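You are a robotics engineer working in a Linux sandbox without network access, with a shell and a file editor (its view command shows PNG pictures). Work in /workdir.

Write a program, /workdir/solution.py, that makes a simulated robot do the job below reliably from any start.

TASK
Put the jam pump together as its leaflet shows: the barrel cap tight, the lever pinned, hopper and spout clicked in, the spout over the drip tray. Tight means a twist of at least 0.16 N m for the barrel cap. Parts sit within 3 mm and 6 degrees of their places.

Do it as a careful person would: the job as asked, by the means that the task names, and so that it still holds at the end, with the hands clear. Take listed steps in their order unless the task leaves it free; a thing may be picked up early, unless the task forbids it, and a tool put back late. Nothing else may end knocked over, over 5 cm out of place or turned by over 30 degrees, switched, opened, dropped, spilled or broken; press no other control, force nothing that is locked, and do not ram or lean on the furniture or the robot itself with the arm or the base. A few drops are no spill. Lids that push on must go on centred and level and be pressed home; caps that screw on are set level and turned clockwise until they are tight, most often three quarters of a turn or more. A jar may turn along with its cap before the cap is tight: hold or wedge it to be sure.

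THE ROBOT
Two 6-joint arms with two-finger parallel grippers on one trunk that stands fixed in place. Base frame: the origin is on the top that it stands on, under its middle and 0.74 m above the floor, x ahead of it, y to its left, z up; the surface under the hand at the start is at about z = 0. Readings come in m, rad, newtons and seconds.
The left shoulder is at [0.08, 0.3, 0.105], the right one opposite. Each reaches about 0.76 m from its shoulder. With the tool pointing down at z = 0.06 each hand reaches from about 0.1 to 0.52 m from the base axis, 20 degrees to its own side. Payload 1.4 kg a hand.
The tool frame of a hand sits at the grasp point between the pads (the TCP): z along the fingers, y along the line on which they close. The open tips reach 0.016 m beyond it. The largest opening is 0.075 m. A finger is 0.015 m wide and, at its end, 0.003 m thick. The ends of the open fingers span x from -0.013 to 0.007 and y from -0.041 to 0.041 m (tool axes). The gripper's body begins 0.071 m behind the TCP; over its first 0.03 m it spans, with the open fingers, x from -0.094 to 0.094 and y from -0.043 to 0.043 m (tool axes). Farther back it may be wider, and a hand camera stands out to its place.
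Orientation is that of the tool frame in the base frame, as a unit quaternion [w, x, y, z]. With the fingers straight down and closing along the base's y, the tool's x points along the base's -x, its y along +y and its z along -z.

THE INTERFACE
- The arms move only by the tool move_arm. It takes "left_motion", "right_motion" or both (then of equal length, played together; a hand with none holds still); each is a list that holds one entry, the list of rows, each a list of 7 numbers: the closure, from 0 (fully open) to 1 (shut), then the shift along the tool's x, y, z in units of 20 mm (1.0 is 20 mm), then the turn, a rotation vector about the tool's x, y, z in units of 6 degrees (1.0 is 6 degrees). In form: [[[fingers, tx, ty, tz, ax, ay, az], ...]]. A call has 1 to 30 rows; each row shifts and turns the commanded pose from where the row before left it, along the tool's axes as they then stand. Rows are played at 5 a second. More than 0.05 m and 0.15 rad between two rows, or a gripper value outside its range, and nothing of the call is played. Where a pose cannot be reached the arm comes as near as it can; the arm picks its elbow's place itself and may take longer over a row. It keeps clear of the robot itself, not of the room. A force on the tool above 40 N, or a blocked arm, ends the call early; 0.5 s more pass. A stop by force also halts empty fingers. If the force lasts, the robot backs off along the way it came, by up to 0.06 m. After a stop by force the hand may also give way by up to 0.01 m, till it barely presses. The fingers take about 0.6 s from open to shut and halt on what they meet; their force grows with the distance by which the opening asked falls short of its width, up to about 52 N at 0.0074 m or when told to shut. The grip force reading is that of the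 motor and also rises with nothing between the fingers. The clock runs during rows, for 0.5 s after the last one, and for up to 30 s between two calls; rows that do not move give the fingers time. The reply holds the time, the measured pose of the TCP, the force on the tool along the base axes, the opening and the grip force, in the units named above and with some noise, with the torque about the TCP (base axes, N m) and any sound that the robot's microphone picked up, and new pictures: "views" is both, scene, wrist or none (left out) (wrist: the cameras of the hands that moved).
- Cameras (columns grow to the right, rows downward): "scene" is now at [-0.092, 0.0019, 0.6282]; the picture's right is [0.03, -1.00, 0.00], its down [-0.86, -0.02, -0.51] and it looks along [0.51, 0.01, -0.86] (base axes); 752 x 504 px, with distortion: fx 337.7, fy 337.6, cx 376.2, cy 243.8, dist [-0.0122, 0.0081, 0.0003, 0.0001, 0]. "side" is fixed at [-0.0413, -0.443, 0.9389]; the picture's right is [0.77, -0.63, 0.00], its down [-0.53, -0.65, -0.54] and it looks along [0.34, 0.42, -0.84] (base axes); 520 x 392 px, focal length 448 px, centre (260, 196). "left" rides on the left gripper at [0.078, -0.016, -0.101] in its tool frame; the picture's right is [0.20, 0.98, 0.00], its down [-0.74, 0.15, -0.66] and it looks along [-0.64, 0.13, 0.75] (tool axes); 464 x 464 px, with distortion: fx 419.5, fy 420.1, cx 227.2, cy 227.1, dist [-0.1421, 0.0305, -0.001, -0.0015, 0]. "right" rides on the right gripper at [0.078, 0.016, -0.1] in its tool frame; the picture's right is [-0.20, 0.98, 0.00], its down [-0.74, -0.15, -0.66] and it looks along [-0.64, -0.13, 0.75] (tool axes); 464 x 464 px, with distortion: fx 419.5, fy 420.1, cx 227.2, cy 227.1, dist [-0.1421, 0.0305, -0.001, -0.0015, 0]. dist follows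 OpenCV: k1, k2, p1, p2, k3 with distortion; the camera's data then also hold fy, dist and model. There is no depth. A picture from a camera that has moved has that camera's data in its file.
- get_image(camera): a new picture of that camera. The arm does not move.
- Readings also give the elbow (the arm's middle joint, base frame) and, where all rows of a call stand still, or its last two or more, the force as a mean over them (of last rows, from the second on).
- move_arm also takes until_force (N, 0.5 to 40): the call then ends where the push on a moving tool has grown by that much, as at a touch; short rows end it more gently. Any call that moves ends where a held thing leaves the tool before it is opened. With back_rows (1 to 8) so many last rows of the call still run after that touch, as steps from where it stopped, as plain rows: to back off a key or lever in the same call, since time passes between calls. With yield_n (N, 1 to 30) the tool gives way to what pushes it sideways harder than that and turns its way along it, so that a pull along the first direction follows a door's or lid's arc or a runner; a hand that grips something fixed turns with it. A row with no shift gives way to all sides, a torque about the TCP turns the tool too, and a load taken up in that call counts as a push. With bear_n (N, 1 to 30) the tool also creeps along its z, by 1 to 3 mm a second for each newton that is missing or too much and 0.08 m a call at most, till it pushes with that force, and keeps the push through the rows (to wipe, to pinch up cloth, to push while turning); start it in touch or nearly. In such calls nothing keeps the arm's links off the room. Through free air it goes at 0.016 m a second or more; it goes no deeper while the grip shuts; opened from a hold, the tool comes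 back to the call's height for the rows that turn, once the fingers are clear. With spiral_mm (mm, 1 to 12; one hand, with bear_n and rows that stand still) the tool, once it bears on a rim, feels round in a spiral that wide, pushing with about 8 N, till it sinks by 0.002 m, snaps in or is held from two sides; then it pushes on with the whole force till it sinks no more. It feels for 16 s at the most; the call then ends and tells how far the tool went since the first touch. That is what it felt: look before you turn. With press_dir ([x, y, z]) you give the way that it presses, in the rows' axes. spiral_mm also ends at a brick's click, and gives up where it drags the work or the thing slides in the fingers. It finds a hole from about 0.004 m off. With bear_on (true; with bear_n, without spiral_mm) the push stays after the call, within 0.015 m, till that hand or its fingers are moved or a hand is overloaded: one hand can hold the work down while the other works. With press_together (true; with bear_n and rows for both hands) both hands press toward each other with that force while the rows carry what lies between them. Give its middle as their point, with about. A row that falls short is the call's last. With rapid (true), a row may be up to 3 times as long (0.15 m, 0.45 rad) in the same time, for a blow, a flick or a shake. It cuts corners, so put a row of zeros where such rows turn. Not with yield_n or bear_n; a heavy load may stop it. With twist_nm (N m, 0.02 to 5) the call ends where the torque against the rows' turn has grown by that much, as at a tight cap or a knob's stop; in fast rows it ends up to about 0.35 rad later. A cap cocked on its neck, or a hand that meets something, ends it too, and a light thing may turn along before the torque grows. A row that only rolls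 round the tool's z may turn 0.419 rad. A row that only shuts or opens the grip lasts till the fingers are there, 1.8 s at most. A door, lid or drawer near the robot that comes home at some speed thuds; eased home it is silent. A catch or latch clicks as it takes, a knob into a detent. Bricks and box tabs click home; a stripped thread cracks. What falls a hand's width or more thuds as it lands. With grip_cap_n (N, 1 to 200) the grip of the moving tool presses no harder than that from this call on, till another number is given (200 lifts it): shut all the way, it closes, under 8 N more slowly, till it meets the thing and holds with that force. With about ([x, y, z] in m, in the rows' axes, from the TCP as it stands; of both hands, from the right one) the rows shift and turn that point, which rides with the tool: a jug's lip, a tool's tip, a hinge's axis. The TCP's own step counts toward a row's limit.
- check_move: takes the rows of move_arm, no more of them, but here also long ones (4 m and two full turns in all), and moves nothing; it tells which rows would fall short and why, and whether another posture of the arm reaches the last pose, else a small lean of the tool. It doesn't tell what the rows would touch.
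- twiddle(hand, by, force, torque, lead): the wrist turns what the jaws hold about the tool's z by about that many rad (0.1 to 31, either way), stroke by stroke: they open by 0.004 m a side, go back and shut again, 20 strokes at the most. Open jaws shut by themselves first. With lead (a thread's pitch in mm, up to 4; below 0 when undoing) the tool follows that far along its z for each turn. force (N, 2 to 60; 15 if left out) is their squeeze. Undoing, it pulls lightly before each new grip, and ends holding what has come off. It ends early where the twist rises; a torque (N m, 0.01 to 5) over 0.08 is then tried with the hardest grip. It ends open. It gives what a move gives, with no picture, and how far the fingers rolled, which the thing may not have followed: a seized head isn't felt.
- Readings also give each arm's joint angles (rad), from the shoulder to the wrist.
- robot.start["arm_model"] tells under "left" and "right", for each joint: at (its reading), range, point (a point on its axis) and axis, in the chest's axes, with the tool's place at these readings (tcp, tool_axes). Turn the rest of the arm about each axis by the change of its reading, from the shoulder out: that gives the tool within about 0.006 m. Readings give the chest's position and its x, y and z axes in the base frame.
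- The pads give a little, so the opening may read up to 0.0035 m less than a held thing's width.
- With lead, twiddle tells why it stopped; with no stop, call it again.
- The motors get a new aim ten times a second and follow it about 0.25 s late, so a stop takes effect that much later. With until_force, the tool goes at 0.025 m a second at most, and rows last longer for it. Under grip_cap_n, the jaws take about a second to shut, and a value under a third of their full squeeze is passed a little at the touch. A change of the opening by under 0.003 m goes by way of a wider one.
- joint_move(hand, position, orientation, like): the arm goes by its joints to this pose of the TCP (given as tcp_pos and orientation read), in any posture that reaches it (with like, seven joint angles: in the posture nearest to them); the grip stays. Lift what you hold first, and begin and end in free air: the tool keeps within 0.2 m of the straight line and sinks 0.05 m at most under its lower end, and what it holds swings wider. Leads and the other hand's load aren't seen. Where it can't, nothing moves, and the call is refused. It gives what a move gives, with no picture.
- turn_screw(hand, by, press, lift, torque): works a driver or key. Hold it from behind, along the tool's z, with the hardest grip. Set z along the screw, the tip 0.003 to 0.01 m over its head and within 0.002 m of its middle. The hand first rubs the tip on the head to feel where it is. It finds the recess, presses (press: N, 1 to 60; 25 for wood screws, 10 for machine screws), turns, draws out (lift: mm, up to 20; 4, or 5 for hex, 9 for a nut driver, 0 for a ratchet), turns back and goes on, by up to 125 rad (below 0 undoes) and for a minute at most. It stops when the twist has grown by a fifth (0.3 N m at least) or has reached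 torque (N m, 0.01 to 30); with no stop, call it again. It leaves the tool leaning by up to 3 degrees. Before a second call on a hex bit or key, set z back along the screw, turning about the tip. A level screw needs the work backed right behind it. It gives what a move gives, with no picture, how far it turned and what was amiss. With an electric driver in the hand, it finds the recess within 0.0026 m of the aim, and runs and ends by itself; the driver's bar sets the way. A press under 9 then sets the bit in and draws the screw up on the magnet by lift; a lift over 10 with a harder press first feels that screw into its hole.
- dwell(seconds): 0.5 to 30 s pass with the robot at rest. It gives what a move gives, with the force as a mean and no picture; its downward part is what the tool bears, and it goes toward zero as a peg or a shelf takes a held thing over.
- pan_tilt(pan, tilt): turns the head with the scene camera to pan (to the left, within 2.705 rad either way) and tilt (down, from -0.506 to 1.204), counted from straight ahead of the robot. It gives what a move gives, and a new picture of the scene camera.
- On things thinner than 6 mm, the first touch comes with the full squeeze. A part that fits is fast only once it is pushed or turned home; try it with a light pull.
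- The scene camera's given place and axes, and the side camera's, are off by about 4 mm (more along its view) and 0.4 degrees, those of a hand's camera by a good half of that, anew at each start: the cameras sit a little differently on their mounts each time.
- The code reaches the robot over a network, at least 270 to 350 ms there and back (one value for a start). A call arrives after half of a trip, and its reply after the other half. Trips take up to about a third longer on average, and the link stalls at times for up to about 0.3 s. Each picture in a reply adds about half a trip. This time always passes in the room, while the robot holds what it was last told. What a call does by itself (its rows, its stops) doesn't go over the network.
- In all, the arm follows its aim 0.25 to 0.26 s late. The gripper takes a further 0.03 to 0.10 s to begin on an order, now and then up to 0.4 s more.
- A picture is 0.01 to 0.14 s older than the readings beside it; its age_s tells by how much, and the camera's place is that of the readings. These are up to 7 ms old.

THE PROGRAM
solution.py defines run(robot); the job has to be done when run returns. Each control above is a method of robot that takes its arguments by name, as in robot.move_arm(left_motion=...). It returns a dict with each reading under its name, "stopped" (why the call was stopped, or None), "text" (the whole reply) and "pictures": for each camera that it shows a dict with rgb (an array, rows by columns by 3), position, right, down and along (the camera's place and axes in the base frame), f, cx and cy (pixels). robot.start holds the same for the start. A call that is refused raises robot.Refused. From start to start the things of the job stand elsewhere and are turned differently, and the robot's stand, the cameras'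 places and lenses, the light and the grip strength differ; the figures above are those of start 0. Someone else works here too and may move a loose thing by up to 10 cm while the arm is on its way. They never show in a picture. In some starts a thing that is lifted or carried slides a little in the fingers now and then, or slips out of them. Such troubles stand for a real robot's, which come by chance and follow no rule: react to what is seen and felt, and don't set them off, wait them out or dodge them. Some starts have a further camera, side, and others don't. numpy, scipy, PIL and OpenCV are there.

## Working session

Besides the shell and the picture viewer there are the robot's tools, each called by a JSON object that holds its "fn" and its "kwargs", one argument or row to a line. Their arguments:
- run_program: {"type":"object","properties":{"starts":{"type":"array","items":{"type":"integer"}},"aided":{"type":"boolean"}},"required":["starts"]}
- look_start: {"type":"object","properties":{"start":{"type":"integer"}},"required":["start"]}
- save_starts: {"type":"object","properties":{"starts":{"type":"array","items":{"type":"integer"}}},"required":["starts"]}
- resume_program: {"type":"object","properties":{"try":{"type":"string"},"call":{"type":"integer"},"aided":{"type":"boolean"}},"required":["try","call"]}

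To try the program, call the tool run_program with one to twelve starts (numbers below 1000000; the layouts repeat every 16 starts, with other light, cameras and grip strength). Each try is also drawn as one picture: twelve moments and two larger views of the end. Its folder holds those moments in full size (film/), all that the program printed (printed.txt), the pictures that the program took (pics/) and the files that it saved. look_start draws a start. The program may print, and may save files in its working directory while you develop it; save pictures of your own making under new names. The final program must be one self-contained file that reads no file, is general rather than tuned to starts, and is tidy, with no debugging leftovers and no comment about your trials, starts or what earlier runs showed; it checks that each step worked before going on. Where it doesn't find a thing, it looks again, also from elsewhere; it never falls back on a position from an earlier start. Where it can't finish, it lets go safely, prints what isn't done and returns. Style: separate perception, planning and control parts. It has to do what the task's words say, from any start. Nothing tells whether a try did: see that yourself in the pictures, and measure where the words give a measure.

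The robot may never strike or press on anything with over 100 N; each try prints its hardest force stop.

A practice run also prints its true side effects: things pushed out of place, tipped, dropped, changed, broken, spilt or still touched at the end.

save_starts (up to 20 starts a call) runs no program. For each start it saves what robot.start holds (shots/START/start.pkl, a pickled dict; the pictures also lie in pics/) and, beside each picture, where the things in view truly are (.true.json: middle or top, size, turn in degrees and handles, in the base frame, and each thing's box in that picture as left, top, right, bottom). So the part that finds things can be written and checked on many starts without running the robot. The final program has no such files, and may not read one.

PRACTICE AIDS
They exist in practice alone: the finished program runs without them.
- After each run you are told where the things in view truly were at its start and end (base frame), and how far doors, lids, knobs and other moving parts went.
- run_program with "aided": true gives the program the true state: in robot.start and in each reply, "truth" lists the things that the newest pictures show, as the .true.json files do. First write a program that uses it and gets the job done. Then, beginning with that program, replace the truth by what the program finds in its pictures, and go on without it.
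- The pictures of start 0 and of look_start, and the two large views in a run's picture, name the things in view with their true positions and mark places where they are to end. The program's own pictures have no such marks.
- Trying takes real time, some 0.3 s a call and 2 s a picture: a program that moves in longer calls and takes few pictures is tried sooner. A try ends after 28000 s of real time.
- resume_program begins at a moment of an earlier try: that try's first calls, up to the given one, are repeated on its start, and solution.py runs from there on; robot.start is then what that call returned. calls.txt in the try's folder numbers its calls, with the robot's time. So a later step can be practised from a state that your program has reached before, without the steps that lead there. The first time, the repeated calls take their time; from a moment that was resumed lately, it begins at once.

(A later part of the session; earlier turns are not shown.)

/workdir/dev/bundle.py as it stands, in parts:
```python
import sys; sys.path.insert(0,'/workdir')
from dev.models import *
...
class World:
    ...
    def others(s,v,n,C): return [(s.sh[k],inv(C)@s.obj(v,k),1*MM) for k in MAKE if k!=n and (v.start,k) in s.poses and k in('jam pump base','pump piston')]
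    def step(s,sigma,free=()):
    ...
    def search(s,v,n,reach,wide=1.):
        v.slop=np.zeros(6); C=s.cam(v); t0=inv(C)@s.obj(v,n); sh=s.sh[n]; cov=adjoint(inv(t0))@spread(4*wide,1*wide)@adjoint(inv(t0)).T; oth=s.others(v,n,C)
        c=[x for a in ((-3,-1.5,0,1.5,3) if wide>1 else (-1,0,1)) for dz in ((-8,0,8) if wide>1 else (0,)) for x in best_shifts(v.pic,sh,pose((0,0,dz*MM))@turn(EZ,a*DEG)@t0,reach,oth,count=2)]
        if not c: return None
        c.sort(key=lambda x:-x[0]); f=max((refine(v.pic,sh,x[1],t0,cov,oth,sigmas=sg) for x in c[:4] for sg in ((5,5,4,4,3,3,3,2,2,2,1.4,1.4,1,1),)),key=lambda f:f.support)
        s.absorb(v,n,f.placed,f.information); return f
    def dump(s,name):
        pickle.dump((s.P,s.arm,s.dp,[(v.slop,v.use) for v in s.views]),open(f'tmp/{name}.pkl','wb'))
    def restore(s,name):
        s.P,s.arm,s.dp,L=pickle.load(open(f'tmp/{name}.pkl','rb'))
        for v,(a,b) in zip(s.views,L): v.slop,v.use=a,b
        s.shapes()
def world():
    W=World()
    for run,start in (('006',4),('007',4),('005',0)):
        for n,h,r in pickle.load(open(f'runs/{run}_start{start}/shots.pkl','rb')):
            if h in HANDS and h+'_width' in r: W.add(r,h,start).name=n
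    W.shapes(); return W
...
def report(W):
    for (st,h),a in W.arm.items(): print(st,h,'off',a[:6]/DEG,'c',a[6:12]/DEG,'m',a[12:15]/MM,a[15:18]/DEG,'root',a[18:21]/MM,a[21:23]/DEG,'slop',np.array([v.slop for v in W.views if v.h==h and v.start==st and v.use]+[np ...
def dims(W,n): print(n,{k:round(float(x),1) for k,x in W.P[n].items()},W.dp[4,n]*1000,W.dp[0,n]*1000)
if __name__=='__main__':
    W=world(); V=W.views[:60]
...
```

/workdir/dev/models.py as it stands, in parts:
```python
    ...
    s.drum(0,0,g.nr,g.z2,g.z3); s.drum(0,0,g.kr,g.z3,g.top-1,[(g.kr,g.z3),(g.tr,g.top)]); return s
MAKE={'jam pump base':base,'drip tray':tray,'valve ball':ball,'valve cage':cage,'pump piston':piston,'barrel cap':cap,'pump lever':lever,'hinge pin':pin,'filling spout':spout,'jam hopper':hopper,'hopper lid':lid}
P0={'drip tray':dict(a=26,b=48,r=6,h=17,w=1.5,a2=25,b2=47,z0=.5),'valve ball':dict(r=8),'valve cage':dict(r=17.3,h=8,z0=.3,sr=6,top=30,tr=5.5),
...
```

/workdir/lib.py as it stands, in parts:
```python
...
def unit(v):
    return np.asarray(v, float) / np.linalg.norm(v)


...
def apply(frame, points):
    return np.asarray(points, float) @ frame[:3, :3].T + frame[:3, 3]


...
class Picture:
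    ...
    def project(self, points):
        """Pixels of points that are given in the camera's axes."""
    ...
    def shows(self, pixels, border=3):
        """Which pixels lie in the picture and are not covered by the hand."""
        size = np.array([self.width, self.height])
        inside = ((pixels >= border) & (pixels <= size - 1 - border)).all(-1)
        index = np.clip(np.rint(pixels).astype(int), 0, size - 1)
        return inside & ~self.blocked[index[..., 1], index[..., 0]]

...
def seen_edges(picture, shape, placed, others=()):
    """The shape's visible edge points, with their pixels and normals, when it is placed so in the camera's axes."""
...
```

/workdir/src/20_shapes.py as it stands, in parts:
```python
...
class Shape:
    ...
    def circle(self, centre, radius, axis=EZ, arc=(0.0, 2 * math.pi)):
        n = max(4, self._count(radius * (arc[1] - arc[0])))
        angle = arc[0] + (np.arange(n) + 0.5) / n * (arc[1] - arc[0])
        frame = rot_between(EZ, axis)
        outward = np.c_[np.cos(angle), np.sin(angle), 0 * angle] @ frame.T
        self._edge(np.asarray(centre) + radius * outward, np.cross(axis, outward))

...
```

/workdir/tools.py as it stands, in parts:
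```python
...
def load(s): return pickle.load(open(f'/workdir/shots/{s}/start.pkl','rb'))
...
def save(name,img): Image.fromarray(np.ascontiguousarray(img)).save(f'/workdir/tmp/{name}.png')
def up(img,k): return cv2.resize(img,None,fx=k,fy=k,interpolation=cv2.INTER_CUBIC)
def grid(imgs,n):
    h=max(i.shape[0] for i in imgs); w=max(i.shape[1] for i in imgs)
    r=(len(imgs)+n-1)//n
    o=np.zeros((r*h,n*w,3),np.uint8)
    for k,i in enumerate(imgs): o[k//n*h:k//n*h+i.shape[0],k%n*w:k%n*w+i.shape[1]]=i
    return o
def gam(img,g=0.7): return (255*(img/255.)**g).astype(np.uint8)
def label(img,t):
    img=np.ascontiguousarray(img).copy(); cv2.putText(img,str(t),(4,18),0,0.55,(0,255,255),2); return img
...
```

```bash
cd /workdir && cat > dev/b2.py <<'EOF'
import sys; sys.path.insert(0,'/workdir')
from dev.bundle import *
W=world(); W.restore('w1'); V0=[v for v in W.views if v.start==0]
def seen(v,n):
    C=W.cam(v); t=inv(C)@W.obj(v,n); pts,px,nm,keep=seen_edges(v.pic,W.sh[n],t,W.others(v,n,C)); return keep.mean() if np.linalg.norm(t[:3,3])<.34 else 0
for rnd in range(2):
    for v in V0:
        if seen(v,B)>.15:
            f=W.search(v,B,50 if rnd==0 else 16,3. if rnd==0 else 1.); v.use=[B] if f and f.support>.62 else []
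    W.slopsig=(.5,.15)[rnd]*DEG
    for sg in (3,2,2,1.5): W.step(sg)
    report(W)
W.slopsig=.08*DEG
for v in W.views:
    v.use=v.use+[n for n in MAKE if n!=B and seen(v,n)>(.3 if n!='jam hopper' else .45)]
print({n:sum(n in v.use for v in W.views) for n in MAKE})
for sg in (5,5,4,4,3,3,3,2,2,2,1.5,1.5,1,1): W.step(sg,[n for n in MAKE if n!=B])
report(W)
for n in MAKE: dims(W,n); print('   sup',np.mean([v.sup[n] for v in W.views if n in v.sup]).round(2))
W.dump('w2')
EOF
cat > dev/show.py <<'EOF'
import sys; sys.path.insert(0,'/workdir')
from dev.bundle import *
def crop(W,v,n,size=360,centre=None,half=None,over=True):
    C=W.cam(v); t=inv(C)@W.obj(v,n); pts,px,nm,keep=seen_edges(v.pic,W.sh[n],t,W.others(v,n,C))
    c=(px.min(0)+px.max(0))/2 if centre is None else v.pic.project(apply(t,np.array(centre)*MM)); half=half or (px.max(0)-px.min(0)).max()/2+10; k=size/2/half
    im=cv2.warpAffine(gam(v.pic.rgb,.55),np.array([[k,0,size/2-k*c[0]],[0,k,size/2-k*c[1]]]),(size,size),flags=cv2.INTER_CUBIC)
    if over:
        for p in px: cv2.circle(im,tuple(np.rint(((p-c)*k+size/2)*8).astype(int)),5,(0,255,0),-1,cv2.LINE_AA,3)
    return label(im[::-1,::-1],W.views.index(v))
def pick(W,n,k=3):
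    L=[v for v in W.views if n in v.use]; e=np.array([inv(inv(W.cam(v))@W.obj(v,n))[:3,3] for v in L]); d=np.linalg.norm(e,axis=1); el=np.arcsin(e[:,2]/d)
    return [L[int(np.argmin(d/.1+abs(el-t*DEG)*3))] for t in ((15,40,70) if k==3 else (15,50))]
if __name__=='__main__':
    W=world(); W.restore(sys.argv[1])
    save('a',grid([crop(W,v,n,290) for n in list(MAKE)[1:] for v in pick(W,n,2)],5))
EOF
time python3 dev/b2.py && python3 dev/show.py w2
```

```text
4 left off [ 0.19 -0.22  0.03  0.71  1.06  0.65] c [0.   0.07 0.09 0.39 0.5  0.  ] m [-0.11 -0.92  0.33] [-0.05  0.16  0.  ] root [ 5.94 -0.47 -4.45] [-0.07 -0.61] slop [0.18 0.18 0.16 0.17 0.15 0.14]
4 right off [-0.06 -0.46 -0.34 -4.3  -0.03 -3.15] c [ 0.    0.05 -0.01  0.39  0.85  0.  ] m [ 0.2  -1.96 -1.76] [-0.2  -0.09 -0.01] root [-19.79   2.66  -2.55] [0.48 0.18] slop [0.17 0.1  0.15 0.22 0.13 0.14]
0 left off [ 0.36 -0.93  0.99 -1.56  1.39  1.52] c [ 0.    0.15 -0.05  0.27  0.42  0.  ] m [ 2.93 -1.16 -0.87] [-0.11 -0.24 -0.  ] root [-4.1  -1.59 -1.15] [-0.12 -0.23] slop [0.39 0.15 0.38 0.4  0.59 0.41]
0 right off [ 0.39 -0.59 -1.07 -2.4   0.8  -1.92] c [ 0.    0.11  0.17 -0.36  0.27  0.  ] m [ 0.13 -0.36 -3.27] [-0.21 -0.15 -0.02] root [-11.31   0.92  -3.16] [-0.15 -0.22] slop [0.14 0.17 0.16 0.12 0.08 0.1 ]
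4 left off [ 0.22 -0.13  0.37  0.65  1.1   0.66] c [0.   0.06 0.04 0.47 0.58 0.  ] m [-0.32 -0.85  0.36] [-0.05  0.14  0.  ] root [ 6.12 -0.61 -4.4 ] [-0.1  -0.64] slop [0.13 0.08 0.06 0.06 0.07 0.07]
4 right off [-0.03 -0.38 -0.67 -4.35  0.06 -3.19] c [0.   0.05 0.04 0.42 1.03 0.  ] m [ 0.27 -1.88 -1.73] [-0.21 -0.07 -0.01] root [-20.04   2.76  -2.55] [0.55 0.2 ] slop [0.11 0.04 0.06 0.08 0.05 0.09]
0 left off [ 0.71  0.37 -0.47 -1.04  1.41  1.88] c [ 0.    0.06 -0.1   0.63 -0.39  0.  ] m [ 1.73 -1.73 -0.11] [-0.02  0.13  0.  ] root [-5.1   4.76 -5.32] [-0.   -0.46] slop [0.07 0.04 0.03 0.02 0.04 0.03]
0 right off [ 0.58 -0.19  0.05 -3.09  0.82 -1.75] c [ 0.    0.04  0.08 -0.03  0.72  0.  ] m [-0.33 -0.32 -3.56] [-0.29 -0.22 -0.01] root [-9.15  0.51 -2.52] [-0.06 -0.54] slop [0.12 0.06 0.05 0.06 0.05 0.08]
{'jam pump base': 72, 'drip tray': 12, 'valve ball': 22, 'valve cage': 8, 'pump piston': 14, 'barrel cap': 10, 'pump lever': 14, 'hinge pin': 12, 'filling spout': 9, 'jam hopper': 12, 'hopper lid': 4}
4 left off [ 0.2  -0.1   0.37  0.65  1.03  0.72] c [0.   0.04 0.05 0.44 0.53 0.  ] m [-1.03 -0.63  0.7 ] [-0.05  0.16 -0.  ] root [ 6.25 -0.26 -3.47] [ 0.05 -0.69] slop [0.1  0.05 0.06 0.05 0.06 0.04]
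4 right off [-0.1  -0.36 -1.52 -4.34  0.1  -3.28] c [0.   0.04 0.17 0.27 0.81 0.  ] m [-0.1  -2.17 -0.79] [-0.24 -0.06 -0.01] root [-21.95   1.83  -1.07] [0.37 0.52] slop [0.1  0.05 0.06 0.05 0.06 0.06]
0 left off [ 0.5  -0.49 -0.97 -1.55  1.08  1.64] c [0.   0.13 0.18 1.02 0.56 0.  ] m [ 2.01 -0.98  1.59] [ 0.25  0.18 -0.01] root [-4.16  2.41 -3.28] [-0.08 -0.89] slop [0.11 0.09 0.11 0.09 0.09 0.06]
0 right off [ 0.51 -0.25 -0.7  -2.75  0.72 -1.81] c [0.   0.05 0.07 0.43 0.59 0.  ] m [-0.44 -0.   -2.44] [-0.31 -0.29 -0.02] root [-10.28  -0.25  -4.74] [-0.15 -0.49] slop [0.09 0.05 0.05 0.04 0.06 0.07]
jam pump base {'pz': 6.9, 'prear': 83.3, 'bx0': -24.9, 'bx1': 91.7, 'by': 88.1, 'bz': 56.0, 'fx0': -94.5, 'fx1': -32.6, 'fy0': -38.9, 'fy1': 65.4, 'fw': 2.0, 'fz': 13.0, 'nx': 54.3, 'ny': 52.5, 'nz': 88.9, 'nr': 23.0, 'nri': 17.6, 'nro': 23.0, 'nz2': 89.0, 'nR': 27.0, 'nzs': 73.4, 'ax': 5.3, 'ay': -52.3, 'az': 108.5, 'ar': 18.1, 'ari': 15.3, 'aR': 19.2, 'az2': 106.3, 'sx': -10.1, 'sy': 14.2, 'sz': 71.0, 'sr': 12.9, 'sri': 8.7, 'sR': 13.0, 'ox0': 69.0, 'ox1': 96.2, 'oy0': -66.1, 'oy1': -38.4, 'oz': 136.8, 'ot': 161.6, 'oc': 7.2, 'ot2': 162.9, 'hx': 80.7, 'hz': 145.7, 'hr': 4.3, 'pr': 1.0, 'br': 1.4, 'ow': 4.8, 'pfront': -98.0, 'py': 98.0} [0.32 0.04 0.84] [-0.13  0.21  1.13]
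   sup 0.79
drip tray {'a': 25.4, 'b': 47.2, 'r': 6.4, 'h': 14.6, 'w': 0.0, 'a2': 24.6, 'b2': 47.3, 'z0': -1.1} [-0.54  0.79  8.03] [-0.32 -0.12  6.78]
   sup 0.83
valve ball {'r': 7.2} [-0.61  0.68  0.  ] [ 0.51 -0.76 -0.  ]
   sup 0.56
valve cage {'r': 17.4, 'h': 4.5, 'z0': -0.0, 'sr': 5.8, 'top': 28.1, 'tr': 5.4} [0.51 1.1  0.  ] [-2.51 -0.95  0.  ]
   sup 0.73
pump piston {'r': 12.8, 'h': 13.9, 'r0': 12.8, 'z0': 2.2, 'ro': 12.9, 'o0': 4.6, 'o1': 11.0, 'sr': 5.0, 'top': 79.7, 'tr': 3.9} [ 0.92  0.15 -0.  ] [ 0.16 -1.15  0.  ]
   sup 0.74
barrel cap {'r': 24.8, 'h2': 14.0, 'z0': -2.7, 'tr': 23.9, 'h': 15.1, 'hr': 5.3} [-1.13 -0.71 -0.  ] [-0.72 -1.04  0.  ]
   sup 0.78
pump lever {'w': 11.8, 'x0': -101.8, 'x1': 8.4, 'z0': 1.3, 'z1': 14.2, 'hz': 9.2, 'hr': 5.4, 'xe': -151.9, 'zc': 5.7, 'r': 8.7, 're': 8.7, 'xh': -92.7} [ 0.47  0.31 -4.17] [-0.52  1.41  3.1 ]
   sup 0.72
hinge pin {'R': 10.9, 'zc': 7.5, 'L': 21.1, 'r': 2.8, 'y1': 29.3, 'y2': 32.8, 'r2': 1.4} [  0.18  -0.62 -30.69] [  0.77  -0.8  -34.78]
   sup 0.65
filling spout {'r': 10.9, 'z0': 11.3, 'h': 36.9, 'tr': 9.7, 'sr': 7.2, 'za': 28.6, 'xb': -48.0, 'zb': 33.4, 'xc': -62.5, 'zc': 33.0, 'ra': 4.0, 'rb': 3.1, 'rc': 1.6} [ 0.78 -0.12 -2.31] [ 0.48  1.78 -2.9 ]
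   sup 0.8
jam hopper {'r': 23.1, 'h': 17.8, 'z0': -6.2, 'ri': 23.1, 'z1': 60.2, 'rc': 23.0, 'R': 46.2, 'top': 101.9, 'R2': 47.1, 'Ri': 42.9} [ 0.22 -0.69 -0.  ] [-0.17  0.1   0.  ]
   sup 0.71
hopper lid {'R': 48.2, 'z0': 2.8, 'z1': 5.4, 'nr': 7.1, 'z2': 15.0, 'z3': 19.0, 'kr': 10.8, 'top': 28.1, 'tr': 10.6} [0. 0. 0.] [ 1.2  0.1 -0. ]
   sup 0.79
real	1m0.245s
user	0m59.222s
sys	0m0.960s
```

View /workdir/tmp/a.png

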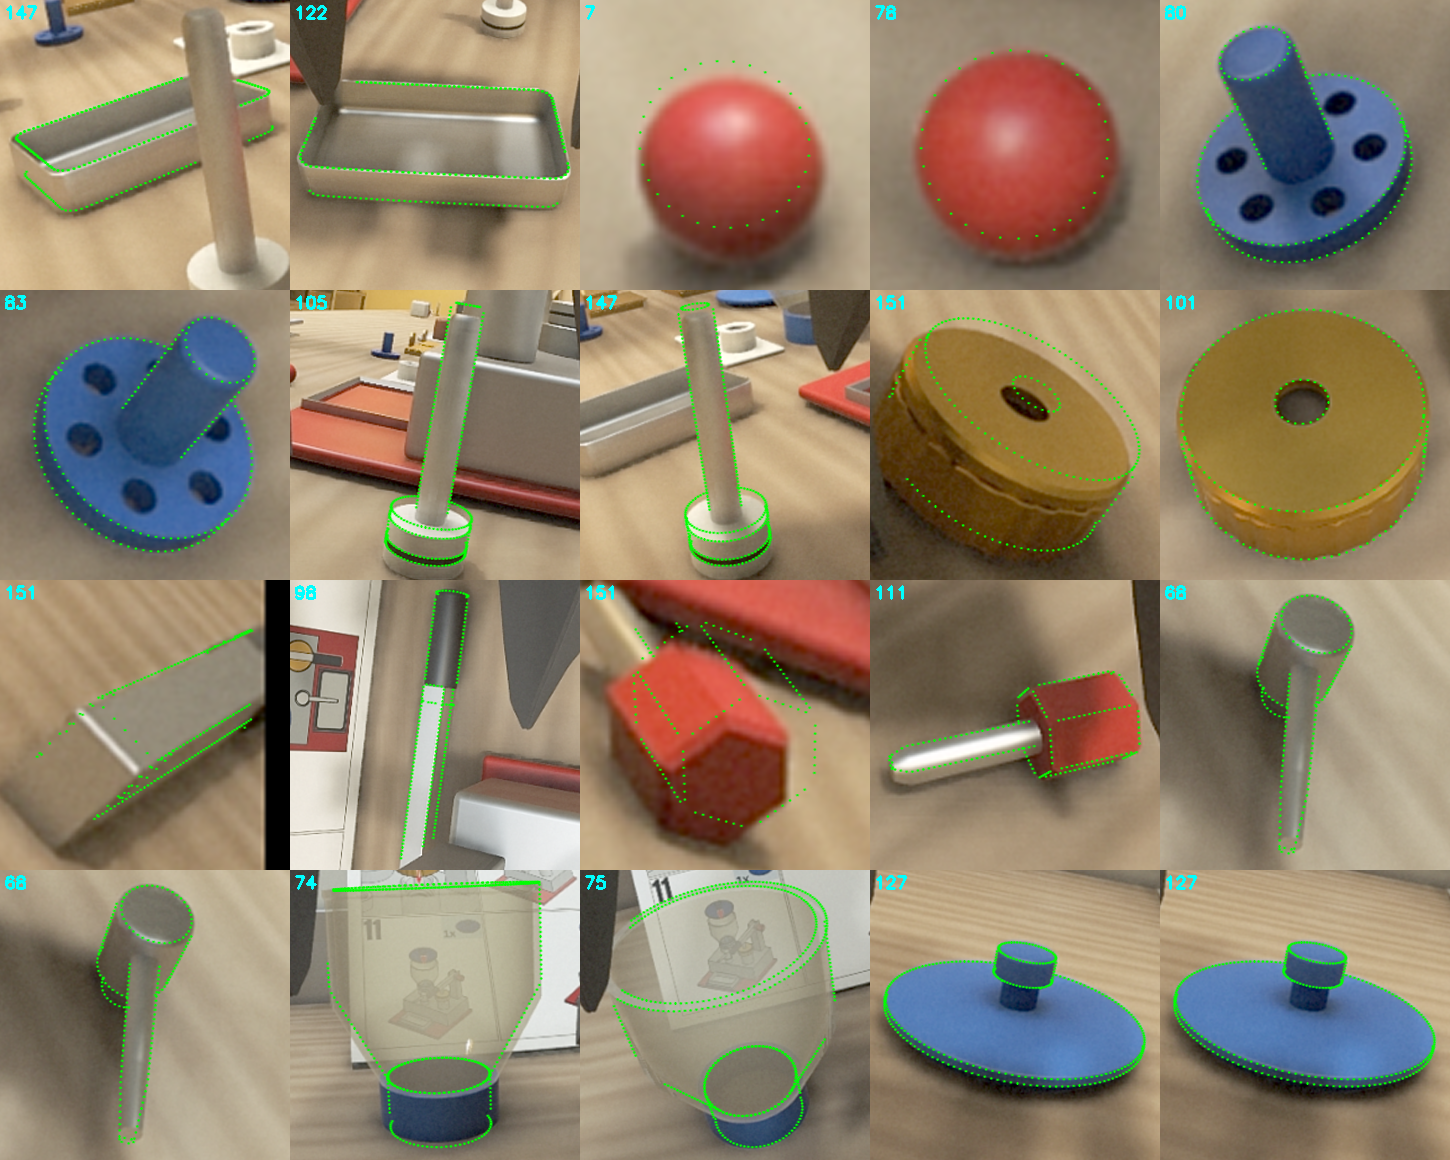

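```bash
cd /workdir && cat > dev/b3.py <<'EOF'
import sys; sys.path.insert(0,'/workdir')
from dev.bundle import *
W=world(); W.restore('w2')
Pb=W.P[B]
for k in ('pz','bz','fz','nz','nz2','nzs','az','az2','sz','oz','ot','ot2','hz'): Pb[k]+=3
Pb.update(pr=3,br=3); P0[B].update(Pb)
for a in W.arm.values(): a[20]+=.003
P0['valve cage'].update(h=7,r=17.4,sr=6); P0['pump piston'].update(h=14,sr=4.8,tr=3.9,o0=5.5,o1=8.5); P0['pump lever'].update(w=11,x0=-102,xh=-102.5,x1=9,xe=-154,hr=4.3)
P0['hinge pin'].update(r=3.6,L=21); P0['filling spout'].update(z0=14,za=32,zb=32,zc=29,ra=4,rb=3.6,rc=2.6,xc=-62); P0['jam hopper'].update(r=26,ri=23.2,h=18,rc=25,z1=62,R2=46.5,Ri=43); P0['hopper lid'].update(z0=6.5,z1=9,nr=7)
for n in MAKE:
    if n!=B: W.P[n]=dict(P0[n])
for k in W.dp: W.dp[k]=np.zeros(3)
W.fixed.update({'drip tray':('h',),'valve ball':('r',),'valve cage':('top',),'pump piston':('top',),'barrel cap':('h',),'pump lever':('zc',),'hinge pin':('zc',),'filling spout':('h',),'jam hopper':('top',),'hopper lid':('top',)})
W.slopsig=.08*DEG; W.dimsig=1.
for sg in (3,3,2,2): W.step(sg)
for sg in (3,3,2,2,2,1.5,1.5,1.5,1,1,1): W.step(sg,list(MAKE))
report(W)
for n in MAKE: dims(W,n); print('   sup',np.mean([v.sup[n] for v in W.views if n in v.sup]).round(2))
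W.dump('w3')
EOF
time python3 dev/b3.py && python3 dev/show.py w3
```

```text
4 left off [ 0.29 -0.07  0.22  0.69  1.11  0.74] c [0.   0.03 0.06 0.39 0.54 0.  ] m [-1.12 -0.53  1.19] [ 0.02  0.13 -0.  ] root [ 6.37  0.05 -0.48] [ 0.06 -0.56] slop [0.09 0.06 0.05 0.05 0.06 0.04]
4 right off [-0.18 -0.42 -1.25 -4.4   0.03 -3.25] c [0.   0.04 0.16 0.31 1.01 0.  ] m [-0.5  -2.14 -0.49] [-0.21 -0.06 -0.01] root [-21.01   2.73   1.64] [0.41 0.31] slop [0.1  0.06 0.06 0.05 0.05 0.05]
0 left off [ 0.59 -0.13 -0.65 -1.08  1.17  1.88] c [0.   0.11 0.11 0.45 1.14 0.  ] m [ 2.16 -1.52  0.2 ] [ 0.    0.11 -0.  ] root [-2.06  1.2  -1.22] [-0.15 -0.95] slop [0.12 0.05 0.11 0.09 0.09 0.06]
0 right off [ 0.21  0.06 -0.73 -2.48  0.78 -2.08] c [0.   0.02 0.03 0.27 0.46 0.  ] m [-0.88 -0.25 -1.7 ] [-0.3  -0.4  -0.02] root [-12.1    0.95  -1.34] [-0.22 -0.32] slop [0.08 0.04 0.04 0.04 0.06 0.08]
jam pump base {'pz': 12.0, 'prear': 83.3, 'bx0': -24.7, 'bx1': 91.3, 'by': 87.9, 'bz': 59.0, 'fx0': -94.1, 'fx1': -32.5, 'fy0': -38.8, 'fy1': 65.0, 'fw': 2.0, 'fz': 16.1, 'nx': 54.3, 'ny': 52.3, 'nz': 91.7, 'nr': 22.9, 'nri': 17.5, 'nro': 22.9, 'nz2': 91.7, 'nR': 27.0, 'nzs': 76.1, 'ax': 5.3, 'ay': -52.1, 'az': 111.2, 'ar': 18.0, 'ari': 15.2, 'aR': 19.2, 'az2': 109.3, 'sx': -9.9, 'sy': 14.2, 'sz': 73.9, 'sr': 12.8, 'sri': 8.7, 'sR': 13.0, 'ox0': 68.9, 'ox1': 96.0, 'oy0': -65.8, 'oy1': -38.3, 'oz': 139.4, 'ot': 164.1, 'oc': 7.2, 'ot2': 165.9, 'hx': 80.7, 'hz': 148.3, 'hr': 4.3, 'pr': 5.8, 'br': 1.4, 'ow': 4.8, 'pfront': -98.0, 'py': 98.0} [ 0.18 -0.09  0.05] [-0.01  0.2   1.02]
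   sup 0.81
drip tray {'a': 26.2, 'b': 48.2, 'r': 6.7, 'h': 17.0, 'w': 1.2, 'a2': 25.2, 'b2': 47.4, 'z0': -0.4} [-0.44  0.02  7.28] [-1.47  0.62  8.01]
   sup 0.84
valve ball {'r': 8.0} [-0.37  0.2   0.  ] [-1.8  -0.68  0.  ]
   sup 0.78
valve cage {'r': 17.5, 'h': 6.4, 'z0': 1.8, 'sr': 5.9, 'top': 30.0, 'tr': 5.4} [0.91 1.16 0.  ] [-2.22  0.57  0.  ]
   sup 0.72
pump piston {'r': 12.9, 'h': 14.7, 'r0': 12.8, 'z0': 1.1, 'ro': 13.0, 'o0': 6.1, 'o1': 8.4, 'sr': 5.0, 'top': 80.0, 'tr': 3.9} [0.82 0.12 0.  ] [-0.89 -0.32 -0.  ]
   sup 0.85
barrel cap {'r': 24.7, 'h2': 14.0, 'z0': 0.0, 'tr': 23.9, 'h': 18.0, 'hr': 5.3} [-0.45 -0.17 -0.  ] [-0.47  0.02  0.  ]
   sup 0.77
pump lever {'w': 11.7, 'x0': -101.4, 'x1': 9.8, 'z0': 0.0, 'z1': 17.6, 'hz': 8.8, 'hr': 4.5, 'xe': -152.5, 'zc': 9.0, 'r': 8.8, 're': 7.4, 'xh': -101.3} [ 0.3  -0.21 -7.17] [0.34 0.91 2.62]
   sup 0.79
hinge pin {'R': 10.9, 'zc': 9.5, 'L': 21.0, 'r': 3.9, 'y1': 29.5, 'y2': 33.1, 'r2': 2.3} [-0.45  0.14 -0.74] [-0.58 -0.61 -2.54]
   sup 0.73
filling spout {'r': 10.9, 'z0': 14.4, 'h': 41.0, 'tr': 9.9, 'sr': 6.6, 'za': 31.3, 'xb': -46.4, 'zb': 35.3, 'xc': -62.0, 'zc': 32.4, 'ra': 3.9, 'rb': 3.1, 'rc': 1.7} [ 0.22 -0.38  2.89] [-0.55  1.45  1.33]
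   sup 0.74
jam hopper {'r': 26.8, 'h': 19.5, 'z0': -0.0, 'ri': 23.1, 'z1': 64.1, 'rc': 27.6, 'R': 46.1, 'top': 104.0, 'R2': 47.1, 'Ri': 42.9} [-0.42 -0.53 -0.  ] [-0.53  1.41  0.  ]
   sup 0.75
hopper lid {'R': 47.5, 'z0': 7.9, 'z1': 10.4, 'nr': 6.8, 'z2': 15.0, 'z3': 23.7, 'kr': 10.6, 'top': 33.0, 'tr': 10.5} [0. 0. 0.] [ 3.16 -0.71 -0.  ]
   sup 0.78
real	1m4.432s
user	1m3.558s
sys	0m0.766s
```

View /workdir/tmp/a.png

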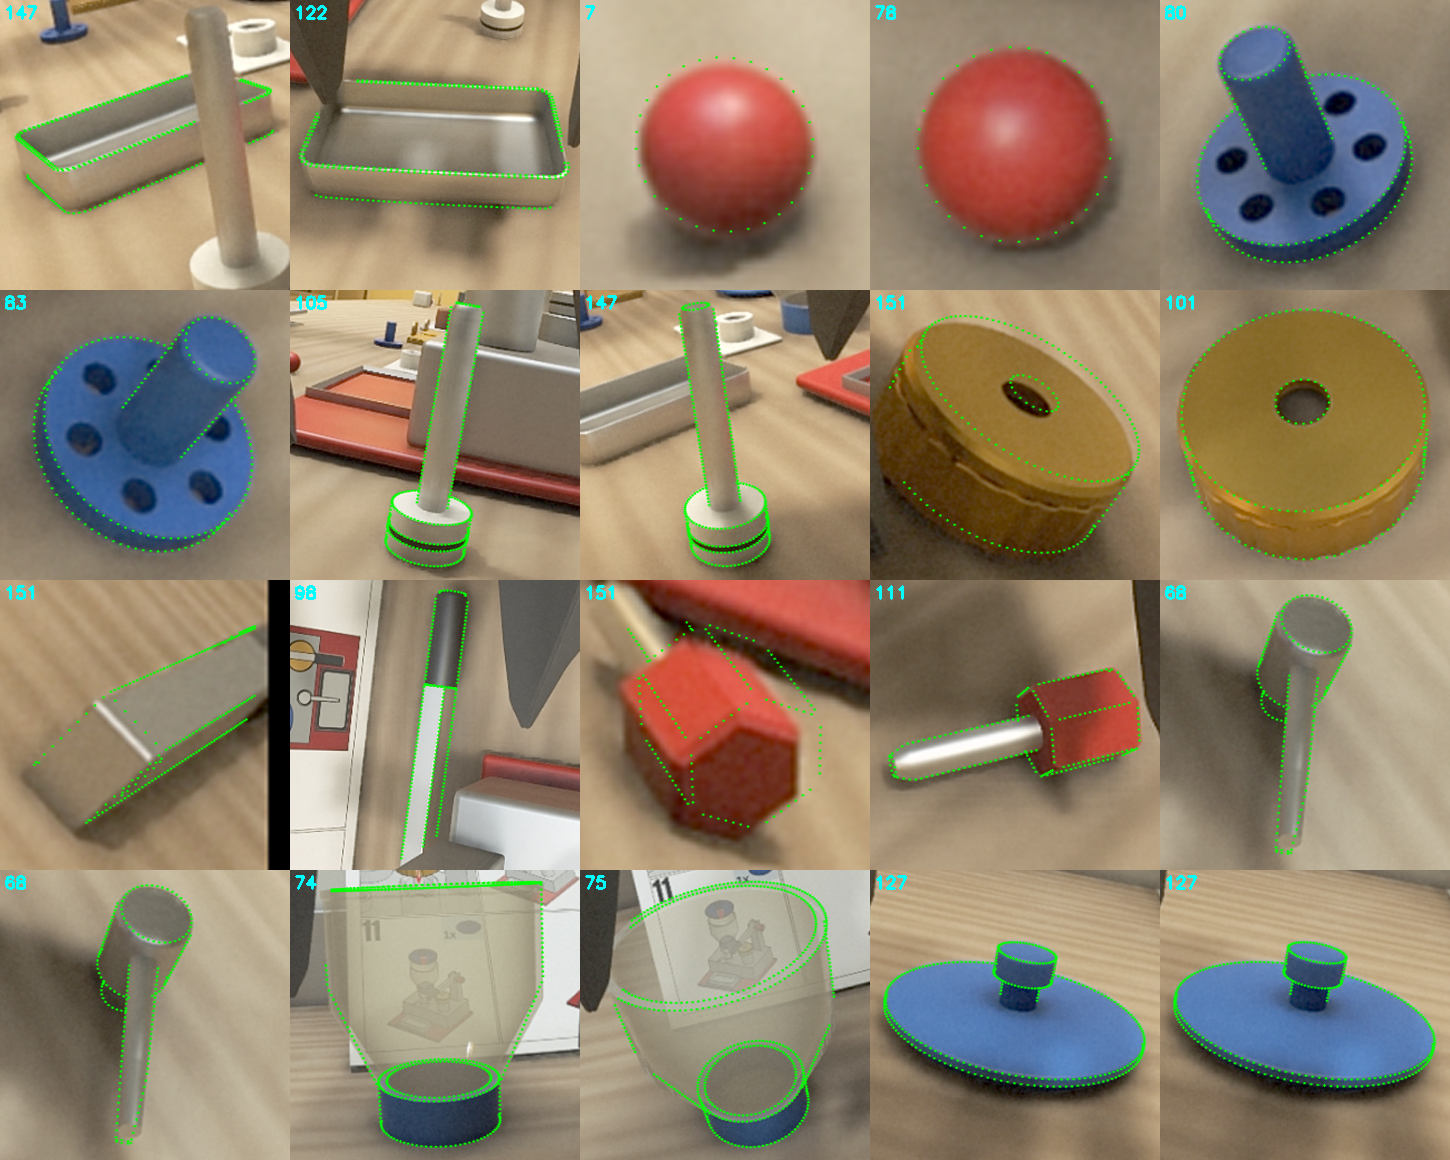

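```bash
cd /workdir && cat > tmp/v.py <<'EOF'
import sys; sys.path.insert(0,'/workdir')
from dev.show import *
W=world(); W.restore('w3')
def best(n,c,d,k=1):
    L=[]
    for v in W.views:
        if n not in v.use: continue
        t=inv(W.cam(v))@W.obj(v,n); p=apply(t,np.array(c)*MM); px=v.pic.project(p)
        if not v.pic.shows(px+np.array([[0,0],[25,25],[-25,25],[25,-25],[-25,-25]]),10).all(): continue
        e=inv(t)[:3,3]-np.array(c)*MM; L.append((np.linalg.norm(e)/.1+3*np.arccos(unit(e)@unit(d)),v,np.linalg.norm(e)))
    L.sort(key=lambda x:x[0]); return L[0][1:]
ims=[]
for n,c,d,R,over in ((B,(82,-52,152),(-1,0,.6),26,1),(B,(82,-52,152),(-.3,-1,.3),26,1),(B,(82,-52,152),(-.2,0,1),26,0),(B,(5,-52,105),(-1,0,.3),26,1),(B,(5,-52,105),(-.3,0,1),26,1),
   (B,(54,52,88),(-.3,0,1),30,1),(B,(54,52,85),(-1,.5,.3),32,1),(B,(-10,14,72),(-.5,0,1),20,1),(B,(-94,-45,10),(-.3,-1,.3),25,1),('pump lever',(0,0,9),(0,1,.5),22,1),('pump lever',(0,0,9),(0,-1,.5),22,1),('pump lever',(0,0,9),(0,0,1),22,1)):
    v,dist=best(n,c,d); ims.append(crop(W,v,n,360,c,R*MM/dist*420,over))
save('a',grid(ims,4))
EOF
python3 tmp/v.py
```

```text
(no output)
```

View /workdir/tmp/a.png

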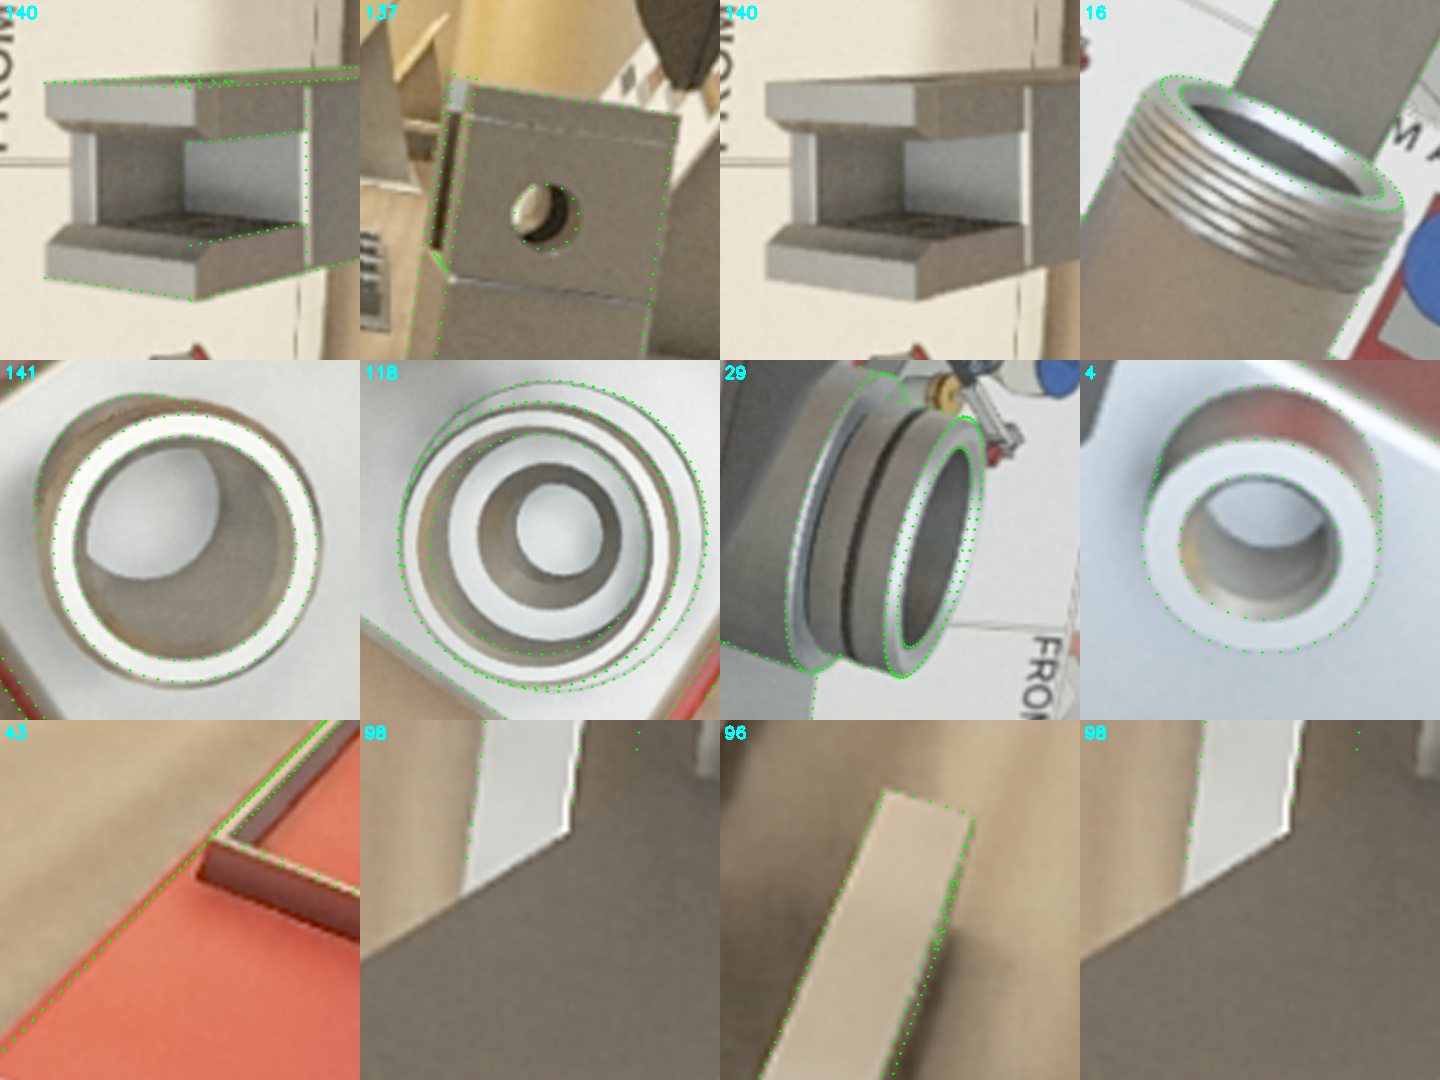

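```bash
cd /workdir
cat > dev/selfcol.py <<'EOF'
import sys,re; sys.path.insert(0,'/workdir')
from dev.models import *
C=pickle.load(open('runs/006_start4/chk.pkl','rb'))
import collections
print(collections.Counter(re.sub(r'[-\d.]+','N',c[2])[:150] for c in C).most_common(6)); print([c[2] for c in C if 'body' in c[2]][:2]); print(C[0][0],C[0][3])
EOF
python3 dev/selfcol.py; python3 -c "
from tools import *
ims=[load(s)['pictures']['side']['rgb'] for s in (0,13)]
save('a',np.hstack([up(gam(i),1.4) for i in ims]))"
```

```text
[('every row is in reach', 129), ("right hand would fall short: row N (row N: the arm would meet the robot's body; short by N m and N rad; no clear posture reaches the last pose from he", 28), ("right hand would fall short: row N, N, N, N, N (row N: the arm would meet the robot's body; short by N m and N rad; no clear posture reaches the last ", 20), ("right hand would fall short: row N, N, N (row N: the arm would meet the robot's body; short by N m and N rad; no clear posture reaches the last pose f", 19), ("right hand would fall short: row N, N (row N: the arm would meet the robot's body; short by N m and N rad; no clear posture reaches the last pose from", 17), ("right hand would fall short: row N, N, N, N (row N: the arm would meet the robot's body; short by N m and N rad; no clear posture reaches the last pos", 17)]
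["right hand would fall short: row 7, 8, 9, 10, 11, 12 (row 7: the arm would meet the robot's body; short by 0.017 m and 0.07 rad; no clear posture reaches the last pose from here)", "right hand would fall short: row 11, 12 (row 11: the arm would meet the robot's body; short by 0.031 m and 0.244 rad; no clear posture reaches the last pose from here; it does with the tool turned by [0.017, 0.227, 0.122] rad about the base axes)"]
[ 0.   -0.21  1.75  1.08 -0.    0.  ] [-0.073, -0.297, 0.0, 1.684, 1.068, 1.63, 0.068]
```

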